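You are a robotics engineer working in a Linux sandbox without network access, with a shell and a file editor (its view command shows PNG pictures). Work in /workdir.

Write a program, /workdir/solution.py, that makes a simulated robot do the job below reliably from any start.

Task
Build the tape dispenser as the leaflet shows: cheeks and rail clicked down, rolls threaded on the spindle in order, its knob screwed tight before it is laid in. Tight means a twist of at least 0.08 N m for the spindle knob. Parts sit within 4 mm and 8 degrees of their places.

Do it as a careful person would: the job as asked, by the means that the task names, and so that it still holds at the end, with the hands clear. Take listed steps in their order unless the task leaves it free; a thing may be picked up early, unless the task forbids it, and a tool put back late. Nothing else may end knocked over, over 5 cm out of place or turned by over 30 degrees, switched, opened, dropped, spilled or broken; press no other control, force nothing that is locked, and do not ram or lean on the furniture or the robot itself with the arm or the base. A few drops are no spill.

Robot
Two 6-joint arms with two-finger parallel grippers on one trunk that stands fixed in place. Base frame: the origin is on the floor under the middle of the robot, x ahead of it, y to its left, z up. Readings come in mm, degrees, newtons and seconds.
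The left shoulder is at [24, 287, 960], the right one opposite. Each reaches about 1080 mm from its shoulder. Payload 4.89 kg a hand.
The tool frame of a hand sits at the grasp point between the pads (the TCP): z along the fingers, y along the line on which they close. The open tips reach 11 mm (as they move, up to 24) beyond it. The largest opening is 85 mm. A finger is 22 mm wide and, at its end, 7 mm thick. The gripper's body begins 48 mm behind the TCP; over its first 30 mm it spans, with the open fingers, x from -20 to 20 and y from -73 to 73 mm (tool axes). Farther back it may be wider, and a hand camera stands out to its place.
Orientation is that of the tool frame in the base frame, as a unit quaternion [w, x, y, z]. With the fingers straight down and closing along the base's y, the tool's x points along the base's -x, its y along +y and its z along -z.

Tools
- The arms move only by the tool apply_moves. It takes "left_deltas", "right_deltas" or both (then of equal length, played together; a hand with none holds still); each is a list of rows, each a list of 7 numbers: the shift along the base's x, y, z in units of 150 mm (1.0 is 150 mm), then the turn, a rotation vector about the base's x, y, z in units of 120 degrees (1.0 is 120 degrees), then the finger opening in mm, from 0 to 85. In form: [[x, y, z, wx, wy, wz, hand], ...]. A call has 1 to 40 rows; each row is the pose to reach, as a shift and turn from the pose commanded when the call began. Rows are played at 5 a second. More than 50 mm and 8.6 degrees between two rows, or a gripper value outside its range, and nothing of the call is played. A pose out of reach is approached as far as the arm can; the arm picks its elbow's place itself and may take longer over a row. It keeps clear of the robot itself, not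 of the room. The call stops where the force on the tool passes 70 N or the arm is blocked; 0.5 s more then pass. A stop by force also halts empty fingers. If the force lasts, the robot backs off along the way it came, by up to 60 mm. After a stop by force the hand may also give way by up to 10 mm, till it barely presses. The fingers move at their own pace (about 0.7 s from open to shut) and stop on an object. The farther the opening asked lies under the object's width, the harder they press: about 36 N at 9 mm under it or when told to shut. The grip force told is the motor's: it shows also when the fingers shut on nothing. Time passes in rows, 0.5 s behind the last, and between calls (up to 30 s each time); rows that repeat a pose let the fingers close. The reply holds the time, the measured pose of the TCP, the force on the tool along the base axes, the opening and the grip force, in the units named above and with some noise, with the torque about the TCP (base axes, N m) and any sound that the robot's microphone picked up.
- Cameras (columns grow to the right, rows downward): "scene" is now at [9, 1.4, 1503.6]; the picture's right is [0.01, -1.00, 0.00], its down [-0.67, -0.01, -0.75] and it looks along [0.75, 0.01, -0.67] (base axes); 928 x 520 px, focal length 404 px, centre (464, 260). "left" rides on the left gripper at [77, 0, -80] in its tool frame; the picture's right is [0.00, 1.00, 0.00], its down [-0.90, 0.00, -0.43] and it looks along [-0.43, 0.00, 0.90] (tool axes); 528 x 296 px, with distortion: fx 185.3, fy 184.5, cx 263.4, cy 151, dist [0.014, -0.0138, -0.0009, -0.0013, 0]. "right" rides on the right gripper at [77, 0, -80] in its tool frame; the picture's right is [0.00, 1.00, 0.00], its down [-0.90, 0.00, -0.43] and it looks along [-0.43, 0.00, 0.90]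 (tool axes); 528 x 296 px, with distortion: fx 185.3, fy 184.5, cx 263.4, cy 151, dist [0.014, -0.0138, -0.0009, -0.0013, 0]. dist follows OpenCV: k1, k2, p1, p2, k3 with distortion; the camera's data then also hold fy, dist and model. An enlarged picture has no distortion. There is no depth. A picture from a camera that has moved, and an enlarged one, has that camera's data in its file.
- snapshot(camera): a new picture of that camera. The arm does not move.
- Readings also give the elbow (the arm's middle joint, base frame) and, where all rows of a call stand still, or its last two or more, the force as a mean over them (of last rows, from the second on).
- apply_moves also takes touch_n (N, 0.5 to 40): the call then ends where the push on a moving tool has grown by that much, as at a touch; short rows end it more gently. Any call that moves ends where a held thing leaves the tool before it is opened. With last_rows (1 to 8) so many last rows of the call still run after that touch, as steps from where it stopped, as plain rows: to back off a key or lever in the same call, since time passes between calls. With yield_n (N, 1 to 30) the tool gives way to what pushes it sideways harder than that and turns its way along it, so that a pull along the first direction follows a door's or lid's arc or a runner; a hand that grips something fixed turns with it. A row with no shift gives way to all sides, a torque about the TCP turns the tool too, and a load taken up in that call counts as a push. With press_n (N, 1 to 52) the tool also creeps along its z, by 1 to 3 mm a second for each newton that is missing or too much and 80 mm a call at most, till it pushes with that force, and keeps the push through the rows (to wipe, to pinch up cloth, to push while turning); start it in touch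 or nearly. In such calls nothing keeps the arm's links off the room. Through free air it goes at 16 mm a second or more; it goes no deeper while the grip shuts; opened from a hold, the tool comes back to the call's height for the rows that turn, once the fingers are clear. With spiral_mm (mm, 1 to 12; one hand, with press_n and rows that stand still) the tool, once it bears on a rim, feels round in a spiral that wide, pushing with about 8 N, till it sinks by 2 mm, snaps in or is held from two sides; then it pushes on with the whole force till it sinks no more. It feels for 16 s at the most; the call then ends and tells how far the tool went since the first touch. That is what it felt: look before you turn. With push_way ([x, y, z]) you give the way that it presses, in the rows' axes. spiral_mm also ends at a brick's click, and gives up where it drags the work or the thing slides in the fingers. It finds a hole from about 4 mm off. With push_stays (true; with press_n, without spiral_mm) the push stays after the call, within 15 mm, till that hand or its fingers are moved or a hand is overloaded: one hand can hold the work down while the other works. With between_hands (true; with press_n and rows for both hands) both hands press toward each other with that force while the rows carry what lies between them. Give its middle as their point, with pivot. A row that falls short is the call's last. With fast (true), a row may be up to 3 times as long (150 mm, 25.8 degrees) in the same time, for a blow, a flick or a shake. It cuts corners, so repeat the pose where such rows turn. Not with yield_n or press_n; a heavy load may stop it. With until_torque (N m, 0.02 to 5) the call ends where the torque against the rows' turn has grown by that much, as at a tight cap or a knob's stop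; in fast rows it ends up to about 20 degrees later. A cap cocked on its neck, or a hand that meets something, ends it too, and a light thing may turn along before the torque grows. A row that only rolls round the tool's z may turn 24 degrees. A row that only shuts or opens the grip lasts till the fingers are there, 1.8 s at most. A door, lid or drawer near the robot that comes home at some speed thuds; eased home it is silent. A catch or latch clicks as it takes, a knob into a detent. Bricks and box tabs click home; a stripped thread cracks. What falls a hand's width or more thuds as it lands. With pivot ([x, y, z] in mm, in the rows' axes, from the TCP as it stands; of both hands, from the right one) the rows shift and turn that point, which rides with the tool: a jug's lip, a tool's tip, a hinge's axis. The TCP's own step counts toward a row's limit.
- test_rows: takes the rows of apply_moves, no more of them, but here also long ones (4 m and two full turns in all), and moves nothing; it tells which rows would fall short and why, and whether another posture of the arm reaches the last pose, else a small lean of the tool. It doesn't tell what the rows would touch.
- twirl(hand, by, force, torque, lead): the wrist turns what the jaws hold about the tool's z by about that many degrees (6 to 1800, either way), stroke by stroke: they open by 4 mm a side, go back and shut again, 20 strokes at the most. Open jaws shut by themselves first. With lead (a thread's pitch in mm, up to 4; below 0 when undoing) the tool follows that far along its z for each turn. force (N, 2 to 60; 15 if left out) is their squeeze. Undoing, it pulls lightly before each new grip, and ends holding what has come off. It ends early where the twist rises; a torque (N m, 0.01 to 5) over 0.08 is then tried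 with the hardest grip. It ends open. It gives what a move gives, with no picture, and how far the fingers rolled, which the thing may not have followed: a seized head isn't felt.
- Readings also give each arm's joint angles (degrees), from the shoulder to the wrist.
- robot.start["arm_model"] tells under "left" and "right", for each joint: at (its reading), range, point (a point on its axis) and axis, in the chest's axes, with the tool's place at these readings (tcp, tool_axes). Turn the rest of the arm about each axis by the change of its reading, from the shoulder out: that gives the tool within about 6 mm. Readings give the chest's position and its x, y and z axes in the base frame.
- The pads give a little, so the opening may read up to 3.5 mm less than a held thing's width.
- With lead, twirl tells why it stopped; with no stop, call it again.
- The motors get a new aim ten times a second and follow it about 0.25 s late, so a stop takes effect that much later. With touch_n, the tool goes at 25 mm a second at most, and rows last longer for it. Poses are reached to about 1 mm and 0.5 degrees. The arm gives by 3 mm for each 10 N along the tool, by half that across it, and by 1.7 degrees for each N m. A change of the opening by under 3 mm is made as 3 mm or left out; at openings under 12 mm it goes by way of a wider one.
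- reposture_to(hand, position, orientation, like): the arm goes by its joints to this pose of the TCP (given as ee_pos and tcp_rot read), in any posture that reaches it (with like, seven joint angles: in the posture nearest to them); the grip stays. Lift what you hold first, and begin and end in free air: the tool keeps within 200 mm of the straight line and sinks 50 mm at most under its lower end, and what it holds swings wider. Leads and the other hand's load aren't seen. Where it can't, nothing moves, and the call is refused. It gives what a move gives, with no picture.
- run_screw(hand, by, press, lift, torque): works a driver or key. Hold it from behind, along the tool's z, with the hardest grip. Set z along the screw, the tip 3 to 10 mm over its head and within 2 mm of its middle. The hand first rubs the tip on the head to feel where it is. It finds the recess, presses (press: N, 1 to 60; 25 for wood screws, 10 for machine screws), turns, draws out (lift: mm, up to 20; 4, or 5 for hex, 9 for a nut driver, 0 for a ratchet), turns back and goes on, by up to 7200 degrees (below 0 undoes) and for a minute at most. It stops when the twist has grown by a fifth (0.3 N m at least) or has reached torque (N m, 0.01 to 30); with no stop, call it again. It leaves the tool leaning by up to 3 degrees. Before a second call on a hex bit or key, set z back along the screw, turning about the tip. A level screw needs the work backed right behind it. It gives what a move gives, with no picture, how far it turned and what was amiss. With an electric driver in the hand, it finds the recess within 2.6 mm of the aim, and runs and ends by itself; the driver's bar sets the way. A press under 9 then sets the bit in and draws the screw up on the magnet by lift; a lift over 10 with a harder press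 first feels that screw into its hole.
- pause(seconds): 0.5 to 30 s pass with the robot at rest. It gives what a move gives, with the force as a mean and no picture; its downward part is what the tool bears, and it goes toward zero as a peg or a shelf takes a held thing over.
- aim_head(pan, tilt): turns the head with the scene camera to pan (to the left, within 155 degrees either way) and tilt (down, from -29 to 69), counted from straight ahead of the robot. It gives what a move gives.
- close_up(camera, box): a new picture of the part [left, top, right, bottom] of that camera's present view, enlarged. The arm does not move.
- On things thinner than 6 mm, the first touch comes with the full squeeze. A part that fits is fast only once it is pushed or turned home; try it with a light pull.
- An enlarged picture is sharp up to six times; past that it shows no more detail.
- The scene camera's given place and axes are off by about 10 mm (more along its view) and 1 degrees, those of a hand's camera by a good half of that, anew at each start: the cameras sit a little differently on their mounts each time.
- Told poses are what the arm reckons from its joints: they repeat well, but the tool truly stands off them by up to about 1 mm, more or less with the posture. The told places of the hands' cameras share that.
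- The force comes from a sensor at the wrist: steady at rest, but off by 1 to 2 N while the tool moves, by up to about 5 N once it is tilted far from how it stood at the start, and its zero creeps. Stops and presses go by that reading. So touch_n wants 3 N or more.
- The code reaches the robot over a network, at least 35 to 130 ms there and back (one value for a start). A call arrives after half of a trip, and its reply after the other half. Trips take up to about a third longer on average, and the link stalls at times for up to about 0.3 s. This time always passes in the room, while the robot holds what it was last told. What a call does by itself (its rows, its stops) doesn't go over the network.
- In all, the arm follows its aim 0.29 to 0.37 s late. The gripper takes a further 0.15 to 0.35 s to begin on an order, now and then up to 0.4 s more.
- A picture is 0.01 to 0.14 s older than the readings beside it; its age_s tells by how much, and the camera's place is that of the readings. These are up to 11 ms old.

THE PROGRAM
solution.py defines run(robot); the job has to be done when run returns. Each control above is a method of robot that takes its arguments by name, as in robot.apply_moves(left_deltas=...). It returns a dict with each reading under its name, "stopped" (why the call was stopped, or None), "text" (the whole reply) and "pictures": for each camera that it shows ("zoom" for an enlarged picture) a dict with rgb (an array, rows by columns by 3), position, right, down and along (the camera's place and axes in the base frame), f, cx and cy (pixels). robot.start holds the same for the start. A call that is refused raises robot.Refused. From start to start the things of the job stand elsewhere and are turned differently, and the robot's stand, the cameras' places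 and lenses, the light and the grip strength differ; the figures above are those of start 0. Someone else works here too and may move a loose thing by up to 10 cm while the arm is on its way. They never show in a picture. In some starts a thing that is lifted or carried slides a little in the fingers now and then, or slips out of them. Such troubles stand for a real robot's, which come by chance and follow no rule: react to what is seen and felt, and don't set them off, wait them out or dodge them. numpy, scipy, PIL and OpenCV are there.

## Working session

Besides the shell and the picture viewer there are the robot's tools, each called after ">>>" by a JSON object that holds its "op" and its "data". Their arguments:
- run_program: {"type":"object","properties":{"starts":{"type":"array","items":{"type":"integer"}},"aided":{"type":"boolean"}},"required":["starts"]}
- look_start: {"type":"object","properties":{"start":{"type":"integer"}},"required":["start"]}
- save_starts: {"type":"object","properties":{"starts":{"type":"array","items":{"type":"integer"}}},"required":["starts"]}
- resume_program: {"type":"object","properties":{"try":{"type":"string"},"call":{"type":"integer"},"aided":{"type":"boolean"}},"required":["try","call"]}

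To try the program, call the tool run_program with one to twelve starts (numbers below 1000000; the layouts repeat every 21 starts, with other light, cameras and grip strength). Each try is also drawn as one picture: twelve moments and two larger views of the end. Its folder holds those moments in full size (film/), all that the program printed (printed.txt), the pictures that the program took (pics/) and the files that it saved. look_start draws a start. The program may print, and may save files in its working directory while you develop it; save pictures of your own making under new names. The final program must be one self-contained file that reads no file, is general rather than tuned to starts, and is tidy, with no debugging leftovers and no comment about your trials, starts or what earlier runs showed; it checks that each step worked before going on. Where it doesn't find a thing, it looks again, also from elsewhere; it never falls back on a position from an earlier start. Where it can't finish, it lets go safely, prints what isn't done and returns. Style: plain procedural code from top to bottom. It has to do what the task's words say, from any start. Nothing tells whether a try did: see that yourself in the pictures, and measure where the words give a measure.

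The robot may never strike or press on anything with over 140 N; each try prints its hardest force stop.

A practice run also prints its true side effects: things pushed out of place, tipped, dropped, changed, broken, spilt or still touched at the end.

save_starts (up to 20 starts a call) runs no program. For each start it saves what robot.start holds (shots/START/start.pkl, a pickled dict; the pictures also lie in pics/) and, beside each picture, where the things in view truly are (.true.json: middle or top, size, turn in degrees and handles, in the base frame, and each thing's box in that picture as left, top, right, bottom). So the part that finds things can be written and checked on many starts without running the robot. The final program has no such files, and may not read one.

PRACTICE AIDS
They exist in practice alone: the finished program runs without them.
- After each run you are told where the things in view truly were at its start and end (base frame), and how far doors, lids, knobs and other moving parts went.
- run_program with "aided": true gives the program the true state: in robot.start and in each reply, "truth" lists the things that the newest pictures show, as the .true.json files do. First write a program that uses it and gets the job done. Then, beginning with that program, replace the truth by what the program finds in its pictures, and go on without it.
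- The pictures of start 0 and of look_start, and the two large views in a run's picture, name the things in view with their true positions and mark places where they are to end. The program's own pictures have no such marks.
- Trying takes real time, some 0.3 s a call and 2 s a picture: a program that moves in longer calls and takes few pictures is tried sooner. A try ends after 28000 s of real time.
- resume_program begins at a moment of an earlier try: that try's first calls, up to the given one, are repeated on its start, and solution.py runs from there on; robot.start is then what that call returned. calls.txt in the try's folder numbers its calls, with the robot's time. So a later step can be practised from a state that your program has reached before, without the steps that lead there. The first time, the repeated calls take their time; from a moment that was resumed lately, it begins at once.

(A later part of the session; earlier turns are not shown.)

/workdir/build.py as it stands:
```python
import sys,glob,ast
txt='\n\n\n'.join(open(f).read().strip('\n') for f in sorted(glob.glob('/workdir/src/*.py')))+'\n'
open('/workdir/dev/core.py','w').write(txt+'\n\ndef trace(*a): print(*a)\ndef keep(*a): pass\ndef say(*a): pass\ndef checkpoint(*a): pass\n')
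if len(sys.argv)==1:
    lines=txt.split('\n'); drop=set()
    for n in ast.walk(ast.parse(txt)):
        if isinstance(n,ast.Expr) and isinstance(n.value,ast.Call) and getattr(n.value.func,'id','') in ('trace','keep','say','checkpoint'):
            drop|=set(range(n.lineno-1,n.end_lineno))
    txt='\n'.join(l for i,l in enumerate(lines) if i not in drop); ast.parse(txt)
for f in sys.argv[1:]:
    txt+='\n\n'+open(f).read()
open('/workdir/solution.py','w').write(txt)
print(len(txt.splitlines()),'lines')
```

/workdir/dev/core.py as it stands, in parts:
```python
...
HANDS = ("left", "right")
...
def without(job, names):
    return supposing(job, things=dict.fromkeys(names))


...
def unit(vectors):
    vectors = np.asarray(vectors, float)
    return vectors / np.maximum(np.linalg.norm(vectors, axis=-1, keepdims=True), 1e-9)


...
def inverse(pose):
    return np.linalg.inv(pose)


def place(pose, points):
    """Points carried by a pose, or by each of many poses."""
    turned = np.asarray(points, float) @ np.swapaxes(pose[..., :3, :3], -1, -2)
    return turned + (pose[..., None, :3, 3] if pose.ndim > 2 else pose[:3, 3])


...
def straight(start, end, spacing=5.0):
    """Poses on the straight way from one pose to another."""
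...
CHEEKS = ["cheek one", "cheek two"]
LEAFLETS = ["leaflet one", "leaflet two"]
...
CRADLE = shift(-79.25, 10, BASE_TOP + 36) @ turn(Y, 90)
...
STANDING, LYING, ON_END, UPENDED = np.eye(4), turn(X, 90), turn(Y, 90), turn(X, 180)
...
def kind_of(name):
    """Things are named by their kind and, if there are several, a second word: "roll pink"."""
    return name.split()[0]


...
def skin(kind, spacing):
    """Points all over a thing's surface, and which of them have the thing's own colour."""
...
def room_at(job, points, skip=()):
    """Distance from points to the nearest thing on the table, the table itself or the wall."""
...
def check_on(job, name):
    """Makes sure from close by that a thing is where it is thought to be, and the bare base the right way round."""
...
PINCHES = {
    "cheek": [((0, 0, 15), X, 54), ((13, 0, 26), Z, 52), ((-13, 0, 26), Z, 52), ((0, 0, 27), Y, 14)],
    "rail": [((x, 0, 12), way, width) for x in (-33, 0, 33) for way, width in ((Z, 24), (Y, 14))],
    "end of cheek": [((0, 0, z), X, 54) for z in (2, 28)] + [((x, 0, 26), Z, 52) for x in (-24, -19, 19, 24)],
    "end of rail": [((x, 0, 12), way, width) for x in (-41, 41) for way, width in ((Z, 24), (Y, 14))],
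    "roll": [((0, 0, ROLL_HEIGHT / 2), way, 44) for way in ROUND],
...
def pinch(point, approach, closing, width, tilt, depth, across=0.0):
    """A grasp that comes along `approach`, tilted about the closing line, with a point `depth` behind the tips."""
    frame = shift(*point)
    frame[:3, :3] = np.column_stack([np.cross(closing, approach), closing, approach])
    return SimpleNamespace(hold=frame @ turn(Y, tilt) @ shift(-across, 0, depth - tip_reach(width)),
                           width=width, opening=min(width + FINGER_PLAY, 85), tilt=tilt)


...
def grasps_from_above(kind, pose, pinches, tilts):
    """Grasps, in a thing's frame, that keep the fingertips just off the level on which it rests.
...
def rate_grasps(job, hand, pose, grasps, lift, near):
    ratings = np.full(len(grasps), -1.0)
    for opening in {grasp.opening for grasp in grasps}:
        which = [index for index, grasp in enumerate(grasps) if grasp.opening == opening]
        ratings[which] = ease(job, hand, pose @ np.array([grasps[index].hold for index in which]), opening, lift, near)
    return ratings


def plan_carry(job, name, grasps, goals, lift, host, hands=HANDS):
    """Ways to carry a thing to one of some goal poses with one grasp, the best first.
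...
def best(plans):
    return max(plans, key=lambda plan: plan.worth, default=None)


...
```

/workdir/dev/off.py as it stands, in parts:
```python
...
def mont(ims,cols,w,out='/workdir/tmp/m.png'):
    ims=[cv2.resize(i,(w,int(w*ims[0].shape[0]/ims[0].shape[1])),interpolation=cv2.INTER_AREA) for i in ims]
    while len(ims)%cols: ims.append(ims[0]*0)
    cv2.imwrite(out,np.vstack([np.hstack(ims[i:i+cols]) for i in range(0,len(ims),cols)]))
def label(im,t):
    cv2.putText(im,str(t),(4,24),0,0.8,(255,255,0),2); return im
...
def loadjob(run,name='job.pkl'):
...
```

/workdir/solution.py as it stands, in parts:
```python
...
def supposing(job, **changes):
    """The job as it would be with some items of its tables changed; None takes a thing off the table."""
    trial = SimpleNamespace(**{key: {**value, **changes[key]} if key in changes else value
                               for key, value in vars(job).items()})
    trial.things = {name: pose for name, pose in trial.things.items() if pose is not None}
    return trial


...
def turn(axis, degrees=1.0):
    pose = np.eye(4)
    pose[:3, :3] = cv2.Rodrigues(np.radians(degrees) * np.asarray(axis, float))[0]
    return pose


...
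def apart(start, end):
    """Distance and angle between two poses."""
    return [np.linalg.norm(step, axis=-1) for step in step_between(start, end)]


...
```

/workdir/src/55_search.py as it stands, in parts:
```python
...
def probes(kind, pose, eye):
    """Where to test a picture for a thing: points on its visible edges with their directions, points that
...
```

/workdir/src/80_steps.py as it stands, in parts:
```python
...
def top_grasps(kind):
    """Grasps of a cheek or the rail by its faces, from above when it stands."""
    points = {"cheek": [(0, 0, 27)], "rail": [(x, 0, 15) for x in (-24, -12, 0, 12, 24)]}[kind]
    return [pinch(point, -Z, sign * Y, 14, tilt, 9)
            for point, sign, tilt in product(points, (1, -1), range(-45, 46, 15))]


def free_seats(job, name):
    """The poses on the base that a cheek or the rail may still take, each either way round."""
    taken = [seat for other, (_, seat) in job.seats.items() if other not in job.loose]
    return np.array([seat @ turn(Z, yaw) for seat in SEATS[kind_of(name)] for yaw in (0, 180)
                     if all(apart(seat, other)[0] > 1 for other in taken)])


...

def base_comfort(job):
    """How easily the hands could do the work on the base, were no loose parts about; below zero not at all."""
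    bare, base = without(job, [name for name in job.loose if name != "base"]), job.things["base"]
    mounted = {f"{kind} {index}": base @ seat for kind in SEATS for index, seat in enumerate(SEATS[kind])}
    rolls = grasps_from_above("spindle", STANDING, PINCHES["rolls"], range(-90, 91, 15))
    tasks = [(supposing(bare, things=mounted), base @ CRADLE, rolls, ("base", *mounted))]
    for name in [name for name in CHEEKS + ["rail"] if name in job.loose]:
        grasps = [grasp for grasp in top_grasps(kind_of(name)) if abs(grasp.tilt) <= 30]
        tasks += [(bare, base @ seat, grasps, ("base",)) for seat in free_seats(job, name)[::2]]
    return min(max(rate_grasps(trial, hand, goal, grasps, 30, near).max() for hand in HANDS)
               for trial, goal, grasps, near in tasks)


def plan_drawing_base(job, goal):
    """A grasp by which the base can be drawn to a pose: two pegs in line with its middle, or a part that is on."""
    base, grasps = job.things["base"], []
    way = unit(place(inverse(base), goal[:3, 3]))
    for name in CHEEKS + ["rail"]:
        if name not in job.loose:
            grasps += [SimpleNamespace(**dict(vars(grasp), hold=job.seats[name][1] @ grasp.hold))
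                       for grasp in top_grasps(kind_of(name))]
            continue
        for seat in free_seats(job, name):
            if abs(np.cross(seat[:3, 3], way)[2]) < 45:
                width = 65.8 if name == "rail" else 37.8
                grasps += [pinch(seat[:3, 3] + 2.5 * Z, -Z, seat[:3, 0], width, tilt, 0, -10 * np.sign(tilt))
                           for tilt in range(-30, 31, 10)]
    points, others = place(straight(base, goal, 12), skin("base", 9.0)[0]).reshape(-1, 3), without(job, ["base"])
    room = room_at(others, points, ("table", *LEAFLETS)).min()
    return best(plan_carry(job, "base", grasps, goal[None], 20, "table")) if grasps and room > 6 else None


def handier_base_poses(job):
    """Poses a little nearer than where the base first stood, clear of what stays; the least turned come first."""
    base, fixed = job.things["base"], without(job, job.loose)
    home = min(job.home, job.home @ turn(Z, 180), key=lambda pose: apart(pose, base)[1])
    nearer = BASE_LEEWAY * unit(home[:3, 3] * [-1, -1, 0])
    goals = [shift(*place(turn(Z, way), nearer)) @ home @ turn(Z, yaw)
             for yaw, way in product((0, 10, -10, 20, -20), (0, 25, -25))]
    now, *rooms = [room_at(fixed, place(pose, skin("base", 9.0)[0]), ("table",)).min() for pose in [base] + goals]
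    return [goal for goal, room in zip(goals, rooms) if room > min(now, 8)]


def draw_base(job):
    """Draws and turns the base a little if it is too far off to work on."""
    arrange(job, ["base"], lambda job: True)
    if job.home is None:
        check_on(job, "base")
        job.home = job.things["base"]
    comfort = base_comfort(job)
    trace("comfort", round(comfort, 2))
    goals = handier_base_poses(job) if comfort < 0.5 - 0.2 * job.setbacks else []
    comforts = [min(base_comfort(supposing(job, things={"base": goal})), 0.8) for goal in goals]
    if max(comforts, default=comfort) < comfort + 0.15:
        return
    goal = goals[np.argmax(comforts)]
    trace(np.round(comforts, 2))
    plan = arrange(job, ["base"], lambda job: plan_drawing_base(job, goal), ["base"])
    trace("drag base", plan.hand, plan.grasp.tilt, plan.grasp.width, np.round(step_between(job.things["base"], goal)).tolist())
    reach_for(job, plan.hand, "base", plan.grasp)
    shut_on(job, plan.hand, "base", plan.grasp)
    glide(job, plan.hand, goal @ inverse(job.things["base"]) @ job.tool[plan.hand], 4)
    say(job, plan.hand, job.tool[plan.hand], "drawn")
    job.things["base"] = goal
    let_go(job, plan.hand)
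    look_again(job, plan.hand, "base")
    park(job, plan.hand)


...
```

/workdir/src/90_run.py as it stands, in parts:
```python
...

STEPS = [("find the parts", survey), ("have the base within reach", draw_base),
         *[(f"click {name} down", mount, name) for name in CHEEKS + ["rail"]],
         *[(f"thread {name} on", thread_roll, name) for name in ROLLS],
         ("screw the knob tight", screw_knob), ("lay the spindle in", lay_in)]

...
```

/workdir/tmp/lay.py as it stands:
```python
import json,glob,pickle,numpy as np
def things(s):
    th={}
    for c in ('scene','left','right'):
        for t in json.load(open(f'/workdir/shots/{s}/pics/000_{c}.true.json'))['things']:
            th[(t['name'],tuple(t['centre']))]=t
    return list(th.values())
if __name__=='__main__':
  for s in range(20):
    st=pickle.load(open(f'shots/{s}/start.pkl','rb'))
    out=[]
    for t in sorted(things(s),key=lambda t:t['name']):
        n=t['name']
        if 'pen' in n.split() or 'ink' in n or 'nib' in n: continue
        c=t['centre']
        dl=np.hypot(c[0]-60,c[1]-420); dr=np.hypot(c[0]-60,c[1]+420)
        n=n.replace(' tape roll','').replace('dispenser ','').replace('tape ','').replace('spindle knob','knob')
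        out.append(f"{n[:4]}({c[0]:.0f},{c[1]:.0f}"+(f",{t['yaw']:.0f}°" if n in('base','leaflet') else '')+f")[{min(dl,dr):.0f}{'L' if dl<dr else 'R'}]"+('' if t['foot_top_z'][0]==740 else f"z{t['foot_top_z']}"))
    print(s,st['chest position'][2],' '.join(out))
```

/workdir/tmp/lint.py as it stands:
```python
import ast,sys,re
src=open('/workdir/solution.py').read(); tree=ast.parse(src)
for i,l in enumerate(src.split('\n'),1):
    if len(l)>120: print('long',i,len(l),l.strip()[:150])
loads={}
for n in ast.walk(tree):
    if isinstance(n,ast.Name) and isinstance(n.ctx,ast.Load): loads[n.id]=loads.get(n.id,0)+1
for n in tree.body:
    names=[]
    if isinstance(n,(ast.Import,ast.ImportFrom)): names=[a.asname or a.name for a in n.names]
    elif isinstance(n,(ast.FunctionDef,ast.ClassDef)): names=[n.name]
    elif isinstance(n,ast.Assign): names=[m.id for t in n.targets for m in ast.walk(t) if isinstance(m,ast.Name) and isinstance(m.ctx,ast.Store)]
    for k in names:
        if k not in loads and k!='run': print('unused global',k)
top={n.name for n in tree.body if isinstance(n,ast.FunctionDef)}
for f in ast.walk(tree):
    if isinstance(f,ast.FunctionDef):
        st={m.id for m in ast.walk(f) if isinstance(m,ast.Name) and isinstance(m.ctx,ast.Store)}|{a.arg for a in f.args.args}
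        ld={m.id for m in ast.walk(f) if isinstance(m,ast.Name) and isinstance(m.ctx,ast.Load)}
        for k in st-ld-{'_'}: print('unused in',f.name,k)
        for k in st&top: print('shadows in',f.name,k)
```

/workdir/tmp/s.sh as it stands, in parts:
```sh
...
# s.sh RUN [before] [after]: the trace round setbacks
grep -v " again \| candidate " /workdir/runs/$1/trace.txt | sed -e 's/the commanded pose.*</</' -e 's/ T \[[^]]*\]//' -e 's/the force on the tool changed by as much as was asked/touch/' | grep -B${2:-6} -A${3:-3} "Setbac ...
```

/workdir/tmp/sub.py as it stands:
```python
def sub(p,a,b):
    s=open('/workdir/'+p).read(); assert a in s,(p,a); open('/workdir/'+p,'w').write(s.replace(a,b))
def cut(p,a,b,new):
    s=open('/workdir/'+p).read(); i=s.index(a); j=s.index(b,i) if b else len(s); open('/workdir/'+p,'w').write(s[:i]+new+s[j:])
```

```bash
cd /workdir && sed -n '85,190p' runs/063_start731/calls.txt | cut -c1-110 | awk '{printf "%s\n",$0}' | grep -v "close_up\|snapshot" | head -70; ls runs/063_start731/pics | grep png | sed -n '20,80p' | tr '\n' ' '; grep -n "stopped" runs/063_start719/calls.txt | cut -c1-200 | head -20
```

```text
86 319.8 s apply_moves
88 324.8 s apply_moves
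90 328.1 s apply_moves
91 329.9 s apply_moves
92 331.7 s apply_moves
93 333.8 s pause
94 337.2 s apply_moves
95 342.2 s apply_moves
99 346.6 s apply_moves
100 351.4 s apply_moves
102 356.7 s apply_moves
104 359.0 s apply_moves
105 361.2 s apply_moves
106 363.2 s apply_moves
107 368.7 s apply_moves
108 374.5 s apply_moves
111 380.0 s apply_moves
112 381.8 s apply_moves
113 383.4 s apply_moves
114 386.1 s apply_moves
115 391.1 s apply_moves
116 397.8 s apply_moves
119 401.2 s pause
120 403.6 s apply_moves
121 406.4 s apply_moves
123 408.1 s apply_moves
124 410.9 s apply_moves
125 412.7 s apply_moves
126 415.5 s apply_moves
127 420.1 s apply_moves
131 443.6 s apply_moves
133 452.9 s apply_moves
134 457.3 s apply_moves
136 462.6 s apply_moves
138 480.0 s apply_moves
140 505.2 s apply_moves
141 509.2 s apply_moves
143 518.3 s apply_moves
145 525.2 s apply_moves
147 530.2 s apply_moves
149 532.2 s apply_moves
150 534.4 s apply_moves
151 538.0 s apply_moves
154 541.7 s apply_moves
155 547.6 s apply_moves
158 553.2 s apply_moves
159 554.4 s apply_moves
160 555.5 s pause
161 558.0 s apply_moves
162 560.8 s apply_moves
163 563.5 s apply_moves
164 564.7 s pause
165 566.0 s apply_moves
166 567.1 s pause
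167 568.5 s apply_moves
168 570.3 s apply_moves
169 573.1 s apply_moves
171 578.9 s apply_moves
175 587.3 s apply_moves
177 592.5 s apply_moves
179 594.9 s apply_moves
180 597.1 s apply_moves
181 605.2 s apply_moves
182 609.4 s apply_moves
185 615.0 s apply_moves
186 616.7 s apply_moves
187 618.3 s apply_moves
188 621.1 s apply_moves
189 626.1 s apply_moves
190 629.6 s apply_moves
046_zoom.png 047_zoom.png 048_zoom.png 050_zoom.png 056_zoom.png 058_zoom.png 063_zoom.png 072_zoom.png 075_zoom.png 083_zoom.png 084_zoom.png 085_zoom.png 089_zoom.png 094_zoom.png 095_zoom.png 096_zoom.png 099_zoom.png 101_zoom.png 104_scene.png 105_zoom.png 106_zoom.png 107_zoom.png 109_zoom.png 112_zoom.png 120_zoom.png 121_zoom.png 122_zoom.png 125_zoom.png 127_zoom.png 134_zoom.png 135_zoom.png 143_zoom.png 144_zoom.png 149_zoom.png 155_zoom.png 156_zoom.png 157_zoom.png 160_zoom.png 163_zoom.png 165_scene.png 167_zoom.png 171_zoom.png 173_scene.png 175_zoom.png 177_zoom.png 181_zoom.png 182_zoom.png 186_zoom.png 187_zoom.png 200_zoom.png 203_zoom.png 204_zoom.png 205_zoom.png 207_zoom.png 209_zoom.png 215_zoom.png 216_zoom.png 223_zoom.png 224_zoom.png 240_zoom.png 242_zoom.png 
```

```bash
cd /workdir && cat > tmp/s8.py <<'EOF'
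import sys; sys.path.insert(0,'/workdir/dev')
from off import *
ims=[label(cv2.imread(f'/workdir/runs/063_start731/pics/{n}_zoom.png'),n) for n in sys.argv[1:]]
mont(ims,4,400)
EOF
python tmp/s8.py 084 089 095 099 101 106 109 112 121 125 127 134 143 144 149 156; sed -n '60,92p' runs/063_start731/calls.txt | tr '\n' ';'
```

```text
60 224.1 s apply_moves;61 226.4 s apply_moves;62 228.5 s pause;63 232.0 s apply_moves;64 237.0 s apply_moves;65 237.1 s close_up;66 237.2 s close_up;67 237.4 s close_up;68 245.1 s apply_moves;69 250.1 s apply_moves;70 250.2 s close_up;71 253.2 s pause;72 256.6 s apply_moves;73 261.4 s apply_moves;74 261.5 s close_up;75 261.6 s close_up;76 261.8 s close_up;77 288.1 s apply_moves;78 288.3 s close_up;79 299.4 s apply_moves;80 299.6 s close_up;81 307.0 s apply_moves;82 307.2 s snapshot;83 309.6 s close_up;84 309.8 s close_up;85 309.9 s close_up;86 319.8 s apply_moves;87 319.9 s close_up;88 324.8 s apply_moves;89 324.9 s close_up;90 328.1 s apply_moves;91 329.9 s apply_moves;92 331.7 s apply_moves;
```

View /workdir/tmp/m.png

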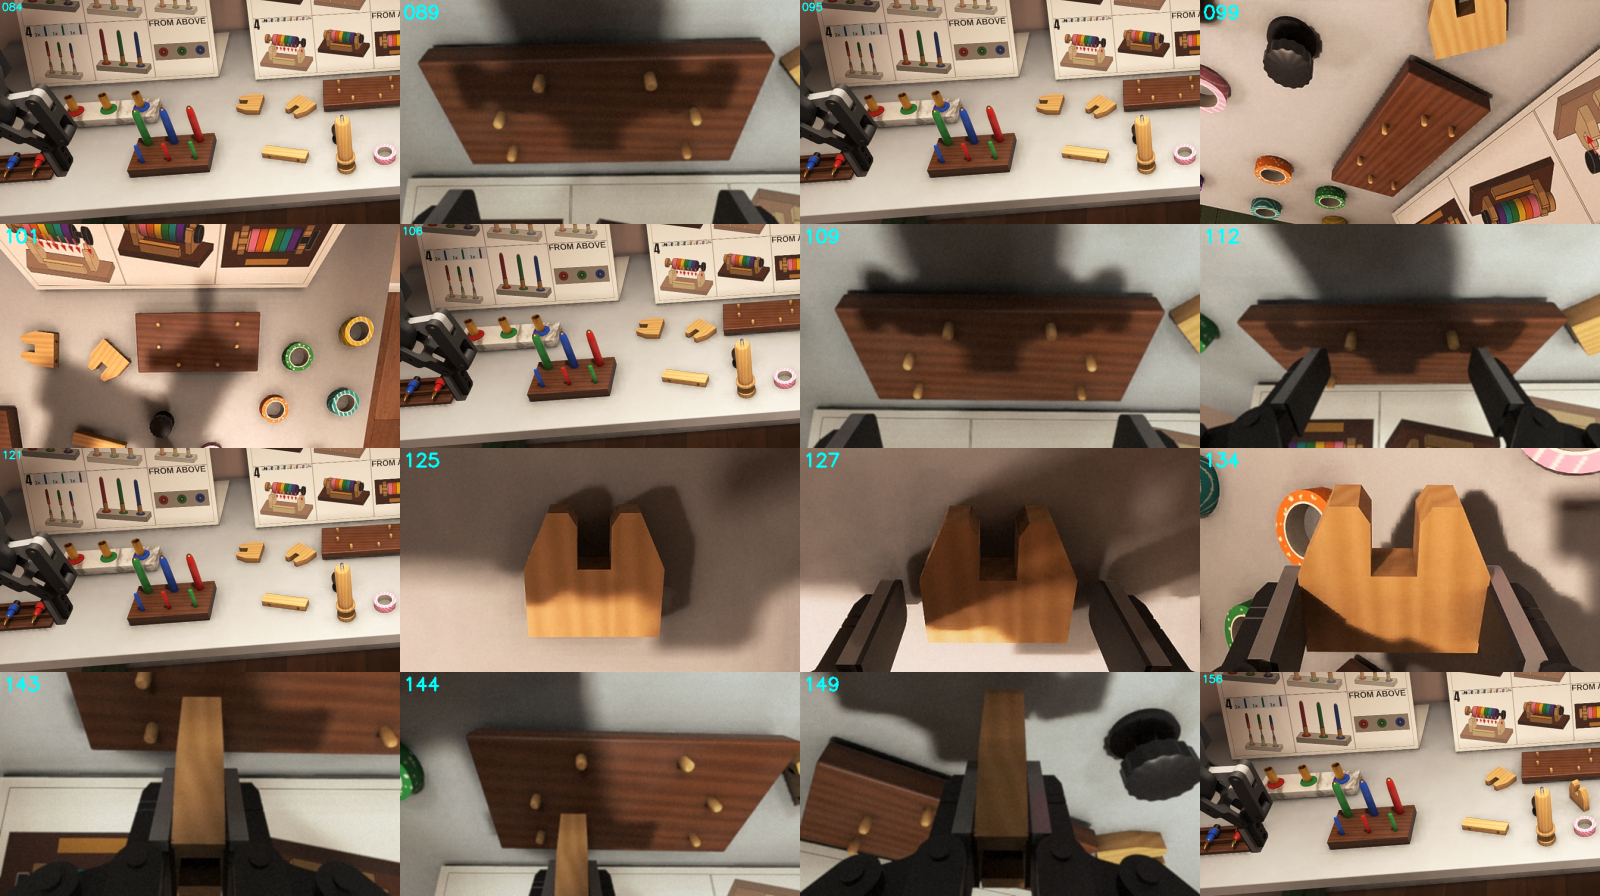

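```bash
cd /workdir && grep -n -m3 -B8 pause runs/063_start719/calls.txt | tr '\n' ';' | cut -c1-700; echo; grep -E "drag|drawn|look|again base" runs/059_start609/trace.txt | cut -c1-150 | head -30; cd tmp; cat > p1.py <<'EOF'
from sub import *
P='src/80_steps.py'
cut(P,'def base_comfort(job):','def plan_drawing_base','''def base_comfort(job):
    """How easily the hands could do the next work on the base, were no loose parts about; below zero not at all."""
    bare, base = without(job, [name for name in job.loose if name != "base"]), job.things["base"]
    mounting = [(seat, [grasp for grasp in top_grasps(kind_of(name)) if abs(grasp.tilt) <= 30])
                for name in CHEEKS + ["rail"] if name in job.loose for seat in free_seats(job, name)[::2]]
    laying = [(CRADLE, grasps_from_above("spindle", STANDING, PINCHES["rolls"], range(-90, 91, 15)))]
    return min(max(rate_grasps(bare, hand, base @ seat, grasps, 30, ("base",)).max() for hand in HANDS)
               for seat, grasps in mounting or laying)


''')
cut(P,'def plan_drawing_base','def handier_base_poses','''def plan_drawing_base(job, goal):
    """A grasp by which the base can be drawn to a pose: a part that is on, or two pegs in line with its middle."""
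    base, grasps = job.things["base"], []
    way = unit(place(inverse(base), goal[:3, 3]))
    for name in CHEEKS + ["rail"]:
        if name not in job.loose:
            grasps += [SimpleNamespace(**dict(vars(grasp), hold=job.seats[name][1] @ grasp.hold))
                       for grasp in top_grasps(kind_of(name))]
            continue
        for seat in free_seats(job, name):
            if abs(np.cross(seat[:3, 3], way)[2]) < 45:
                width = 65.8 if name == "rail" else 37.8
                grasps += [pinch(seat[:3, 3] + (2.5 + abs(tilt) / 20) * Z, -Z, seat[:3, 0], width, tilt, 0,
                                 -7 * np.sign(tilt)) for tilt in range(-30, 31, 10)]
    points, others = place(straight(base, goal, 12), skin("base", 9.0)[0]).reshape(-1, 3), without(job, ["base"])
    room = room_at(others, points, ("table", *LEAFLETS)).min()
    return best(plan_carry(job, "base", grasps, goal[None], 20, "table")) if grasps and room > 6 else None


''')
sub('src/90_run.py','''STEPS = [("find the parts", survey), ("have the base within reach", draw_base),
         *[(f"click {name} down", mount, name) for name in CHEEKS + ["rail"]],
''','''STEPS = [("find the parts", survey),
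         *[(f"click {name} down", mount, name) for name in CHEEKS + ["rail"]],
         ("have the base within reach", draw_base),
''')
sub(P,'''    if job.home is None:
        check_on(job, "base")
        job.home = job.things["base"]
''','''    if job.home is None:
        check_on(job, "base")
        job.home = job.things["base"]
''')
EOF
python p1.py; cd ..; grep -n "def colour_merit" -A32 src/55_search.py
```

```text
33-33 143.8 s apply_moves;34-34 144.4 s close_up;35-35 144.5 s close_up;36-36 144.5 s close_up;37-37 148.7 s apply_moves;38-38 153.2 s apply_moves;39-39 153.3 s close_up;40-40 158.0 s apply_moves;41:41 160.0 s pause;--;65-65 223.6 s close_up;66-66 224.1 s close_up;67-67 227.5 s apply_moves;68-68 232.7 s apply_moves;69-69 232.7 s close_up;70-70 232.9 s close_up;71-71 237.9 s apply_moves;72-72 238.9 s apply_moves;73:73 239.9 s pause;74-74 242.4 s apply_moves;75-75 245.0 s apply_moves;76-76 247.6 s apply_moves;77:77 248.7 s pause;

352 again base scene 0.48 0.4
355 again base left 0.46 0.34
355 look base [-0.2 -0.3] [0.49 0.8 ]
355 drag base left -30 14 [[-40.0, -0.0, 0.0], [0.0, 0.0, -10.0]]
358 again base left 0.5 0.3
358 look base [-0.5 -1.5] [0.5 0.8]
360 again base left 0.49 0.32
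360 look base [-0.  -0.5] [0.26 0.8 ]
362 drawn F [5.1, -3.4, 1.3] T [0.35, 0.22, 0.32] gap 14.0 
365 again base left 0.52 0.36
365 look base [2.  1.3] [0.45 0.81]
369 look spindle [ 0.2 -0.6] [0.8 0.8]
371 look spindle [-0.2  0.4] [0.8 0.8]
382 look spindle [-0.4 -1.2] [0.12 0.8 ]
384 look spindle [-0.5  0.1] [0.01 0.8 ]
389 again base right 0.57 0.39
389 look base [-0.1 -2.2] [0.77 0.81]
392 again base left 0.56 0.34
404 again base right 0.62 0.47
404 look base [-0.6 -0.2] [0.78 0.8 ]
407 look spindle [-0.4  2.6] [0.52 0.82]
134:def colour_merit(job, view, name, pose):
135-    """How much more a thing's place shows its colour than the picture around it does; middling if it is hidden.
136-    Glare on the thing counts little. The spindle is known by the rolls and the knob that are on it."""
137-    eye, tallies = eye_of(job, view), np.array([[0.7, 2.0], [0.0, 2.0]])
138-    pieces = {part: pose @ job.seats[part][1]
139-              for part in ROLLS + ["knob"] if name == "spindle" and part not in job.loose}
140-    for piece, at in (pieces or {name: pose}).items():
141-        for tally, points, glare in zip(tallies, probes(kind_of(piece), at, eye)[2:], (0.8, 0.0)):
142-            pixels = project(view, eye, points[in_sight(job, view, name, pose, points)])[0][None]
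143-            if pixels.size:
144-                weights = 1 - glare * ramp(sample(view.rgb, pixels).min(2), 205, 230)
145-                tally += np.sum(weights * sample(likeness(job, view, piece), pixels)), weights.sum()
146-    inner, outer = tallies[:, 0] / tallies[:, 1]
147-    return max(inner - 0.7 * outer, 0.0)
148-
149-
150-def appraise(job, view, name, pose, reach, freedom=FLAT):
151-    found = fit(job, [view], name, pose, reach, freedom)
152-    found.merit = found.support * colour_merit(job, view, name, found.pose)
153-    return found
154-
155-
156-def search(job, view, name, rests, spots, grain, count, freedom=FLAT):
157-    """Fits a thing at the few best rated places; the best fit comes first."""
158-    finds = []
159-    ratings = rate_poses(job, view, name, rests, spots, grain) if len(spots) else np.zeros((1, 1))
160-    while len(finds) < count and ratings.max() > 0.25:
161-        spot, rest = np.unravel_index(ratings.argmax(), ratings.shape)
162-        finds.append(appraise(job, view, name, shift(*spots[spot]) @ rests[rest], 1.5 * grain, freedom))
163-        alike = apart(np.array(rests), rests[rest])[1] < 25
164-        ratings[np.ix_(np.linalg.norm(spots - spots[spot], axis=1) < 5 * grain, alike)] = 0
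165-    return sorted(finds, key=lambda found: -found.merit)
166-
```

```bash
cd /workdir/tmp; cat > p1.py <<'EOF'
from sub import *
P='src/80_steps.py'
cut(P,'def base_comfort(job):','def handier_base_poses','''def base_comfort(job):
    """How easily the hands could do the next work on the base, were no loose parts about; below zero not at all."""
    bare, base = without(job, [name for name in job.loose if name != "base"]), job.things["base"]
    name = next((name for name in CHEEKS + ["rail"] if name in job.loose), None)
    if name:
        seats, grasps = free_seats(job, name)[::2], [one for one in top_grasps(kind_of(name)) if abs(one.tilt) <= 30]
    else:
        seats, grasps = [CRADLE], grasps_from_above("spindle", STANDING, PINCHES["rolls"], range(-90, 91, 15))
    return min(max(rate_grasps(bare, hand, base @ seat, grasps, 30, ("base",)).max() for hand in HANDS)
               for seat in seats)


def plan_drawing_base(job, goal):
    """A grasp by which the base can be drawn to a pose: a part that is on, or else two pegs in line with its middle."""
    base = job.things["base"]
    way = unit(place(inverse(base), goal[:3, 3]))
    parts = [SimpleNamespace(**dict(vars(grasp), hold=job.seats[name][1] @ grasp.hold))
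             for name in CHEEKS + ["rail"] if name not in job.loose for grasp in top_grasps(kind_of(name))]
    pegs = [pinch(seat[:3, 3] + (2.5 + abs(tilt) / 20) * Z, -Z, seat[:3, 0], width, tilt, 0, -7 * np.sign(tilt))
            for kind, width in (("cheek", 37.8), ("rail", 65.8)) for seat in free_seats(job, kind)
            for tilt in range(-30, 31, 10) if abs(np.cross(seat[:3, 3], way)[2]) < 45]
    points, grasps = place(straight(base, goal, 12), skin("base", 9.0)[0]).reshape(-1, 3), parts or pegs
    room = room_at(without(job, ["base"]), points, ("table", *LEAFLETS)).min()
    return best(plan_carry(job, "base", grasps, goal[None], 20, "table")) if grasps and room > 6 else None


''')
sub('src/55_search.py','''        for tally, points, glare in zip(tallies, probes(kind_of(piece), at, eye)[2:], (0.8, 0.0)):
''','''        for row, (points, glare) in enumerate(zip(probes(kind_of(piece), at, eye)[2:], (0.8, 0.0))):
''')
sub('src/55_search.py','''                tally += np.sum(''','''                tallies[row] += np.sum(''')
EOF
python p1.py; cd ..; python build.py && python tmp/lint.py; awk 'length>120{print FILENAME": "FNR": "length}' solution.py; python build.py exp/dump.py; cat > tmp/s9.py <<'EOF'
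import sys; sys.path.insert(0,'/workdir/dev')
from off import *
import os,re,core
for d in ('062_start693','058_start647','058_start646','058_start635','061_start680','061_start681'):
    cs=sorted(glob.glob(f'/workdir/runs/{d}/c*.pkl'),key=lambda f:int(re.findall(r'c(\d+)\.pkl',f)[0]))
    B0=loadjob(d,os.path.basename(cs[0])).things['base']; out=[]
    for c in [cs[0]]+cs[2:5]:
        job=loadjob(d,os.path.basename(c)); job.cramped=False; job.setbacks=0
        job.things['base']=min(B0,B0@turn(Z,180),key=lambda p:apart(p,job.things['base'])[1]); job.home=job.things['base']
        out.append(round(base_comfort(job),2))
        if out[-1]<0.5:
            goals=handier_base_poses(job); cf=[min(base_comfort(supposing(job,things={'base':g})),.8) for g in goals]
            g=goals[np.argmax(cf)]; p=plan_drawing_base(without(job,[n for n in job.loose if n!='base']),g)
            out.append((np.round(cf,1).tolist(), p and (p.hand,p.grasp.tilt,np.round(p.grasp.hold[:3,3]).tolist(),round(p.worth,2))))
    print(d,out)
EOF
python tmp/s9.py | sed 's/np.float64//g'
```

```text
2392 lines
2511 lines
062_start693 [(1.0), (1.0), (0.48), ([0.8, 0.8, 0.8, 0.8, 0.8, 0.8, 0.8, 0.8, 0.8, 0.8, 0.8, 0.8, 0.8, 0.8, 0.8], ('left', -30, [-59.0, 2.0, 61.0], (0.94))), (-0.02), ([-0.0, -0.1, -0.1, -0.0, -0.0, -0.1, 0.8, 0.8, 0.5, -0.1, -0.0, -0.1, 0.8, 0.8, 0.8], ('left', -30, [-59.0, 2.0, 61.0], (0.94)))]
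058_start647 [(1.0), (1.0), (0.87), (0.22), ([0.8, 0.8, 0.8, 0.2, 0.1, -0.0, 0.8, 0.8, 0.8, -0.1, -0.0, -0.1, 0.8, 0.8, 0.8], ('right', -30, [59.0, 2.0, 61.0], (0.94)))]
058_start646 [(1.0), (1.0), (1.0), (0.42), ([0.8, 0.8, 0.8, 0.8, 0.8, 0.8, 0.8, 0.8, 0.8, 0.8, 0.8, 0.8, 0.8, 0.8, 0.8], ('left', 0, [-24.0, -33.0, 51.0], (0.99)))]
058_start635 [(1.0), (1.0), (1.0), (0.52)]
061_start680 [(1.0), (1.0), (1.0), (0.87)]
061_start681 [(1.0), (1.0), (1.0), (0.8)]
```

>>> {"op": "run_program", "data": {"starts": [735,752,751,740,756,773]}}

```text
start 735: the program ran to its end; ended at 1302 s after 432 calls; force stops 0; side effects: none; picture: runs/064_start735/film.png
truly, at the start (base frame, mm): dispenser base middle [968.0, 3.0, 755.0], turned -85.0 degrees; tape spindle middle [859.0, 18.0, 809.0], turned -135.0 degrees; pink tape roll middle [912.0, -177.0, 747.0], turned 11.0 degrees; orange tape roll middle [845.0, -69.0, 747.0], turned -108.0 degrees; yellow tape roll middle [940.0, -281.0, 747.0], turned 46.0 degrees; green tape roll middle [759.0, -73.0, 747.0], turned 88.0 degrees; teal tape roll middle [731.0, -244.0, 747.0], turned 18.0 degrees; purple tape roll middle [773.0, -157.0, 747.0], turned -5.0 degrees; dispenser cheek middle [823.0, 139.0, 747.0], turned 111.0 degrees; dispenser cheek middle [770.0, 38.0, 747.0], turned -143.0 degrees; tape rail middle [966.0, 326.0, 747.0], turned 169.0 degrees; spindle knob middle [730.0, 123.0, 756.0], turned -52.0 degrees; green ink cartridge middle [755.0, 350.0, 775.0], turned 180.0 degrees; red pen barrel middle [805.0, 350.0, 805.0], turned 180.0 degrees; red ink cartridge middle [755.0, 400.0, 775.0], turned 180.0 degrees
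truly, at the end (base frame, mm): dispenser base middle [929.0, 4.0, 755.0], turned -94.0 degrees; tape spindle middle [939.0, 15.0, 797.0], turned 176.0 degrees; pink tape roll middle [941.0, 44.0, 796.0], turned -4.0 degrees; orange tape roll middle [940.0, 29.0, 796.0], turned 176.0 degrees; yellow tape roll middle [939.0, 11.0, 796.0], turned 176.0 degrees; green tape roll middle [938.0, -4.0, 796.0], turned 176.0 degrees; teal tape roll middle [937.0, -19.0, 796.0], turned -4.0 degrees; purple tape roll middle [936.0, -34.0, 796.0], turned -4.0 degrees; dispenser cheek middle [935.0, -55.0, 787.0], turned 86.0 degrees; dispenser cheek middle [943.0, 62.0, 787.0], turned -94.0 degrees; tape rail middle [896.0, 7.0, 773.0], turned -94.0 degrees; spindle knob middle [934.0, -58.0, 797.0], turned -4.0 degrees
Setback: the right arm was stopped: stopped in row 8 (right hand): the held thing left the tool; the commanded pose is now the measured one.
The tape dispenser is built.

start 752: the program ran to its end; ended at 1053 s after 360 calls; force stops 0; side effects: none; picture: runs/064_start752/film.png
truly, at the start (base frame, mm): dispenser base middle [950.0, -40.0, 755.0], turned -90.0 degrees; tape spindle middle [720.0, 10.0, 809.0], turned 49.0 degrees; pink tape roll middle [742.0, -67.0, 747.0], turned -150.0 degrees; orange tape roll middle [828.0, -170.0, 747.0], turned 134.0 degrees; yellow tape roll middle [955.0, -291.0, 747.0], turned -109.0 degrees; green tape roll middle [866.0, -67.0, 747.0], turned -85.0 degrees; teal tape roll middle [841.0, -285.0, 747.0], turned 69.0 degrees; purple tape roll middle [729.0, -253.0, 747.0], turned -87.0 degrees; dispenser cheek middle [904.0, 107.0, 747.0], turned 126.0 degrees; dispenser cheek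 middle [925.0, 216.0, 747.0], turned 73.0 degrees; tape rail middle [763.0, 130.0, 747.0], turned 74.0 degrees; spindle knob middle [802.0, 18.0, 756.0], turned 25.0 degrees; red pen barrel middle [805.0, 300.0, 805.0], turned 180.0 degrees; green ink cartridge middle [755.0, 300.0, 775.0], turned 180.0 degrees; blue pen barrel middle [805.0, 350.0, 805.0], turned 180.0 degrees; red ink cartridge middle [755.0, 350.0, 775.0], turned 180.0 degrees
truly, at the end (base frame, mm): dispenser base middle [911.0, -38.0, 755.0], turned -90.0 degrees; tape spindle middle [921.0, -27.0, 797.0], turned 180.0 degrees; pink tape roll middle [921.0, 2.0, 796.0], turned 0.0 degrees; orange tape roll middle [921.0, -13.0, 796.0], turned 0.0 degrees; yellow tape roll middle [921.0, -31.0, 796.0], turned -1.0 degrees; green tape roll middle [921.0, -46.0, 796.0], turned -180.0 degrees; teal tape roll middle [921.0, -61.0, 796.0], turned 180.0 degrees; purple tape roll middle [921.0, -76.0, 796.0], turned -166.0 degrees; dispenser cheek middle [921.0, 21.0, 787.0], turned 90.0 degrees; dispenser cheek middle [920.0, -97.0, 787.0], turned 90.0 degrees; tape rail middle [878.0, -37.0, 773.0], turned 90.0 degrees; spindle knob middle [921.0, -100.0, 797.0], turned 180.0 degrees
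The tape dispenser is built.

start 751: the program ran to its end; ended at 1079 s after 377 calls; force stops 0; side effects: none; picture: runs/064_start751/film.png
truly, at the start (base frame, mm): dispenser base middle [901.0, 101.0, 755.0], turned -93.0 degrees; tape spindle middle [762.0, 146.0, 809.0], turned 107.0 degrees; pink tape roll middle [778.0, -74.0, 747.0], turned -11.0 degrees; orange tape roll middle [676.0, -41.0, 747.0], turned -59.0 degrees; yellow tape roll middle [931.0, -152.0, 747.0], turned 74.0 degrees; green tape roll middle [776.0, 59.0, 747.0], turned 44.0 degrees; teal tape roll middle [674.0, 50.0, 747.0], turned 167.0 degrees; purple tape roll middle [924.0, -68.0, 747.0], turned -158.0 degrees; dispenser cheek middle [919.0, 262.0, 747.0], turned 159.0 degrees; dispenser cheek middle [820.0, 248.0, 747.0], turned 168.0 degrees; tape rail middle [741.0, 344.0, 747.0], turned -72.0 degrees; spindle knob middle [847.0, -167.0, 756.0], turned 93.0 degrees; red pen barrel middle [755.0, 450.0, 805.0], turned 180.0 degrees; green ink cartridge middle [705.0, 450.0, 775.0], turned 180.0 degrees; blue pen barrel middle [755.0, 500.0, 805.0], turned 180.0 degrees; red ink cartridge middle [705.0, 500.0, 775.0], turned 180.0 degrees
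truly, at the end (base frame, mm): dispenser base middle [861.0, 97.0, 755.0], turned -93.0 degrees; tape spindle middle [872.0, 108.0, 797.0], turned 176.0 degrees; pink tape roll middle [874.0, 136.0, 796.0], turned 177.0 degrees; orange tape roll middle [873.0, 121.0, 796.0], turned 177.0 degrees; yellow tape roll middle [872.0, 103.0, 796.0], turned 176.0 degrees; green tape roll middle [871.0, 88.0, 796.0], turned 176.0 degrees; teal tape roll middle [870.0, 73.0, 796.0], turned -4.0 degrees; purple tape roll middle [869.0, 58.0, 796.0], turned -4.0 degrees; dispenser cheek middle [875.0, 155.0, 787.0], turned 87.0 degrees; dispenser cheek middle [868.0, 37.0, 787.0], turned 87.0 degrees; tape rail middle [828.0, 99.0, 773.0], turned 87.0 degrees; spindle knob middle [868.0, 34.0, 797.0], turned -3.0 degrees
The tape dispenser is built.

start 740: the program ran to its end; ended at 1241 s after 415 calls; force stops 0; side effects: none; picture: runs/064_start740/film.png
truly, at the start (base frame, mm): dispenser base middle [900.0, 59.0, 755.0], turned -88.0 degrees; tape spindle middle [722.0, 214.0, 809.0], turned 133.0 degrees; pink tape roll middle [696.0, -147.0, 747.0], turned -38.0 degrees; orange tape roll middle [844.0, -224.0, 747.0], turned 104.0 degrees; yellow tape roll middle [1018.0, -258.0, 747.0], turned 66.0 degrees; green tape roll middle [759.0, 114.0, 747.0], turned 138.0 degrees; teal tape roll middle [771.0, -250.0, 747.0], turned -106.0 degrees; purple tape roll middle [925.0, -123.0, 747.0], turned 169.0 degrees; dispenser cheek middle [786.0, -82.0, 747.0], turned -82.0 degrees; dispenser cheek middle [903.0, 290.0, 747.0], turned 69.0 degrees; tape rail middle [775.0, 37.0, 747.0], turned 1.0 degrees; spindle knob middle [700.0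, -24.0, 756.0], turned 76.0 degrees; green ink cartridge middle [705.0, 350.0, 775.0], turned 180.0 degrees; red pen barrel middle [755.0, 350.0, 805.0], turned 180.0 degrees; red ink cartridge middle [705.0, 400.0, 775.0], turned 180.0 degrees; blue pen barrel middle [755.0, 400.0, 805.0], turned 180.0 degrees
truly, at the end (base frame, mm): dispenser base middle [861.0, 57.0, 755.0], turned -87.0 degrees; tape spindle middle [870.0, 70.0, 797.0], turned 2.0 degrees; pink tape roll middle [869.0, 98.0, 796.0], turned -178.0 degrees; orange tape roll middle [870.0, 83.0, 796.0], turned -178.0 degrees; yellow tape roll middle [870.0, 65.0, 796.0], turned 2.0 degrees; green tape roll middle [871.0, 50.0, 796.0], turned 2.0 degrees; teal tape roll middle [871.0, 35.0, 796.0], turned 3.0 degrees; purple tape roll middle [872.0, 20.0, 796.0], turned 2.0 degrees; dispenser cheek middle [868.0, 116.0, 787.0], turned -88.0 degrees; dispenser cheek middle [873.0, -1.0, 787.0], turned 93.0 degrees; tape rail middle [828.0, 56.0, 773.0], turned 92.0 degrees; spindle knob middle [873.0, -4.0, 797.0], turned 2.0 degrees; green ink cartridge middle [705.0, 350.0, 775.0], turned 180.0 degrees
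Setback: the cheek two is not where it was.
The tape dispenser is built.

start 756: the program ran to its end; ended at 179 s after 51 calls; force stops 0; side effects: none; picture: runs/064_start756/film.png
truly, at the start (base frame, mm): dispenser base middle [968.0, 3.0, 755.0], turned -85.0 degrees; tape spindle middle [859.0, 18.0, 809.0], turned -135.0 degrees; pink tape roll middle [912.0, -177.0, 747.0], turned 11.0 degrees; orange tape roll middle [845.0, -69.0, 747.0], turned -108.0 degrees; yellow tape roll middle [940.0, -281.0, 747.0], turned 46.0 degrees; green tape roll middle [759.0, -73.0, 747.0], turned 88.0 degrees; teal tape roll middle [731.0, -244.0, 747.0], turned 18.0 degrees; purple tape roll middle [773.0, -157.0, 747.0], turned -5.0 degrees; dispenser cheek middle [823.0, 139.0, 747.0], turned 111.0 degrees; dispenser cheek middle [770.0, 38.0, 747.0], turned -143.0 degrees; tape rail middle [966.0, 326.0, 747.0], turned 169.0 degrees; spindle knob middle [730.0, 123.0, 756.0], turned -52.0 degrees; red pen barrel middle [805.0, 350.0, 805.0], turned 180.0 degrees; green ink cartridge middle [755.0, 350.0, 775.0], turned 180.0 degrees; blue pen barrel middle [805.0, 400.0, 805.0], turned 180.0 degrees; red ink cartridge middle [755.0, 400.0, 775.0], turned 180.0 degrees
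truly, at the end (base frame, mm): dispenser base middle [968.0, 3.0, 755.0], turned -85.0 degrees; tape spindle middle [859.0, 18.0, 809.0], turned -135.0 degrees; pink tape roll middle [912.0, -177.0, 747.0], turned 11.0 degrees; orange tape roll middle [845.0, -69.0, 747.0], turned -108.0 degrees; yellow tape roll middle [940.0, -281.0, 747.0], turned 46.0 degrees; green tape roll middle [759.0, -73.0, 747.0], turned 88.0 degrees; teal tape roll middle [731.0, -244.0, 747.0], turned 18.0 degrees; purple tape roll middle [773.0, -157.0, 747.0], turned -5.0 degrees; dispenser cheek middle [823.0, 139.0, 747.0], turned 111.0 degrees; dispenser cheek middle [770.0, 38.0, 747.0], turned -143.0 degrees; tape rail middle [966.0, 326.0, 747.0], turned 169.0 degrees; spindle knob middle [730.0, 123.0, 756.0], turned -52.0 degrees; red pen barrel middle [805.0, 350.0, 805.0], turned 180.0 degrees; green ink cartridge middle [755.0, 350.0, 775.0], turned 180.0 degrees; blue pen barrel middle [805.0, 400.0, 805.0], turned 180.0 degrees; red ink cartridge middle [755.0, 400.0, 775.0], turned 180.0 degrees
Setback: the left arm fell short by 15 mm and 4 degrees.
Setback: the left arm fell short by 36 mm and 0 degrees.
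Setback: the left arm fell short by 50 mm and 0 degrees.
Setback: the left arm fell short by 50 mm and 0 degrees.
Setback: the left arm fell short by 50 mm and 0 degrees.
Setback: the left arm fell short by 50 mm and 0 degrees.
Setback: the left arm fell short by 50 mm and 0 degrees.
Setback: the left arm fell short by 50 mm and 0 degrees.
Setback: the left arm fell short by 50 mm and 0 degrees.
Setback: the left arm fell short by 50 mm and 0 degrees.
The hands could not be brought clear.
Not done: click cheek one down, click cheek two down, click rail down, have the base within reach, thread roll pink on, thread roll orange on, thread roll yellow on, thread roll green on, thread roll teal on, thread roll purple on, screw the knob tight, lay the spindle in.

start 773: the program ran to its end; ended at 1251 s after 432 calls; force stops 0; side effects: none; picture: runs/064_start773/film.png
truly, at the start (base frame, mm): dispenser base middle [950.0, -40.0, 755.0], turned -90.0 degrees; tape spindle middle [720.0, 10.0, 809.0], turned 49.0 degrees; pink tape roll middle [742.0, -66.0, 747.0], turned -150.0 degrees; orange tape roll middle [828.0, -170.0, 747.0], turned 134.0 degrees; yellow tape roll middle [955.0, -290.0, 747.0], turned -109.0 degrees; green tape roll middle [866.0, -67.0, 747.0], turned -85.0 degrees; teal tape roll middle [841.0, -285.0, 747.0], turned 69.0 degrees; purple tape roll middle [729.0, -253.0, 747.0], turned -87.0 degrees; dispenser cheek middle [904.0, 107.0, 747.0], turned 126.0 degrees; dispenser cheek middle [925.0, 216.0, 747.0], turned 73.0 degrees; tape rail middle [763.0, 130.0, 747.0], turned 74.0 degrees; spindle knob middle [802.0, 19.0, 756.0], turned 25.0 degrees; red pen barrel middle [805.0, 300.0, 805.0], turned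 180.0 degrees; green ink cartridge middle [755.0, 300.0, 775.0], turned -180.0 degrees; blue pen barrel middle [805.0, 350.0, 805.0], turned 180.0 degrees; red ink cartridge middle [755.0, 350.0, 775.0], turned -180.0 degrees
truly, at the end (base frame, mm): dispenser base middle [911.0, -38.0, 755.0], turned -90.0 degrees; tape spindle middle [922.0, -27.0, 797.0], turned 179.0 degrees; pink tape roll middle [922.0, 2.0, 796.0], turned -1.0 degrees; orange tape roll middle [922.0, -14.0, 796.0], turned -1.0 degrees; yellow tape roll middle [922.0, -31.0, 796.0], turned -1.0 degrees; green tape roll middle [922.0, -46.0, 796.0], turned 180.0 degrees; teal tape roll middle [921.0, -61.0, 796.0], turned 179.0 degrees; purple tape roll middle [921.0, -76.0, 796.0], turned -1.0 degrees; dispenser cheek middle [922.0, 21.0, 787.0], turned 89.0 degrees; dispenser cheek middle [921.0, -97.0, 787.0], turned 90.0 degrees; tape rail middle [878.0, -38.0, 773.0], turned 90.0 degrees; spindle knob middle [921.0, -100.0, 797.0], turned 179.0 degrees
Setback: the right arm was stopped: stopped in row 9 (right hand): the held thing left the tool; the commanded pose is now the measured one.
The tape dispenser is built.
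```

```bash
cd /workdir && for r in runs/064_*; do echo $r; grep -E "drag base|drawn|lay in|move aside|Setback" $r/trace.txt | sed 's/the commanded pose.*</</' | cut -c1-170; done
```

```text
runs/064_start735
81 Setback the right arm was stopped: stopped in row 8 (right hand): the held thing left the tool; < mount set_on_pegs hand_over travel follow
141 move aside rail left -15 [806.  99. 747.] [0. 1. 0.]
155 move aside spindle left -15 [932. 269. 740.] [0. 0. 1.]
209 drag base left -30 14 [[-43.0, 2.0, 0.0], [0.0, 0.0, -10.0]]
215 drawn F [4.5, -0.6, 1.2] T [0.02, 0.02, 0.18] gap 13.9 
222 move aside spindle left 15 [912. 229. 740.] [0. 0. 1.]
390 move aside spindle left 30 [ 732. -151.  740.] [0. 0. 1.]
404 lay in right -45 0.62
runs/064_start740
77 Setback the cheek two is not where it was < mount set_on_pegs take reach_for look_again find_in
94 move aside rail right 15 [687.  61. 747.] [0. 1. 0.]
205 drag base left 0 14 [[-41.0, -2.0, 0.0], [0.0, 0.0, -0.0]]
212 drawn F [2.9, 0.4, -0.2] T [0.08, 0.0, 0.09] gap 14.0 
387 lay in right -60 0.75
runs/064_start751
71 move aside cheek two left -15 [870. -63. 747.] [0. 1. 0.]
164 drag base left 0 14 [[-41.0, -4.0, 0.0], [0.0, 0.0, -0.0]]
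171 drawn F [3.1, 0.7, -0.2] T [0.01, 0.09, -0.01] gap 13.9 
296 move aside knob right 0 [788. -70. 740.] [0. 0. 1.]
349 lay in right -45 0.7
runs/064_start752
153 move aside roll green left -15 [918. 200. 740.] [0. 0. 1.]
167 drag base right -30 14 [[-41.0, 3.0, 0.0], [0.0, 0.0, 0.0]]
173 drawn F [4.5, -1.0, 0.2] T [0.04, 0.05, -0.16] gap 14.0 
332 lay in right -45 0.69
runs/064_start756
33 Setback the left arm fell short by 15 mm and 4 degrees < take_stock retrieve hunt identify go_and_look travel follow
35 Setback the left arm fell short by 36 mm and 0 degrees < free_hands withdraw follow
37 Setback the left arm fell short by 50 mm and 0 degrees < free_hands withdraw follow
39 Setback the left arm fell short by 50 mm and 0 degrees < free_hands withdraw follow
41 Setback the left arm fell short by 50 mm and 0 degrees < free_hands withdraw follow
43 Setback the left arm fell short by 50 mm and 0 degrees < free_hands withdraw follow
45 Setback the left arm fell short by 50 mm and 0 degrees < free_hands withdraw follow
47 Setback the left arm fell short by 50 mm and 0 degrees < free_hands withdraw follow
49 Setback the left arm fell short by 50 mm and 0 degrees < free_hands withdraw follow
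51 Setback the left arm fell short by 50 mm and 0 degrees < free_hands withdraw follow
runs/064_start773
168 move aside roll green left -15 [919. 201. 740.] [0. 0. 1.]
182 drag base right -30 14 [[-40.0, 2.0, 0.0], [0.0, 0.0, -0.0]]
188 drawn F [2.9, -3.3, -0.9] T [0.24, -0.16, -0.04] gap 14.0 
203 Setback the right arm was stopped: stopped in row 9 (right hand): the held thing left the tool; < thread_roll bring_down hover_over travel follow
221 move aside roll pink right 15 [792. -55. 762.] [0. 1. 0.]
235 move aside roll pink right -60 [ 738. -139.  740.] [0. 0. 1.]
404 lay in right -45 0.69
```

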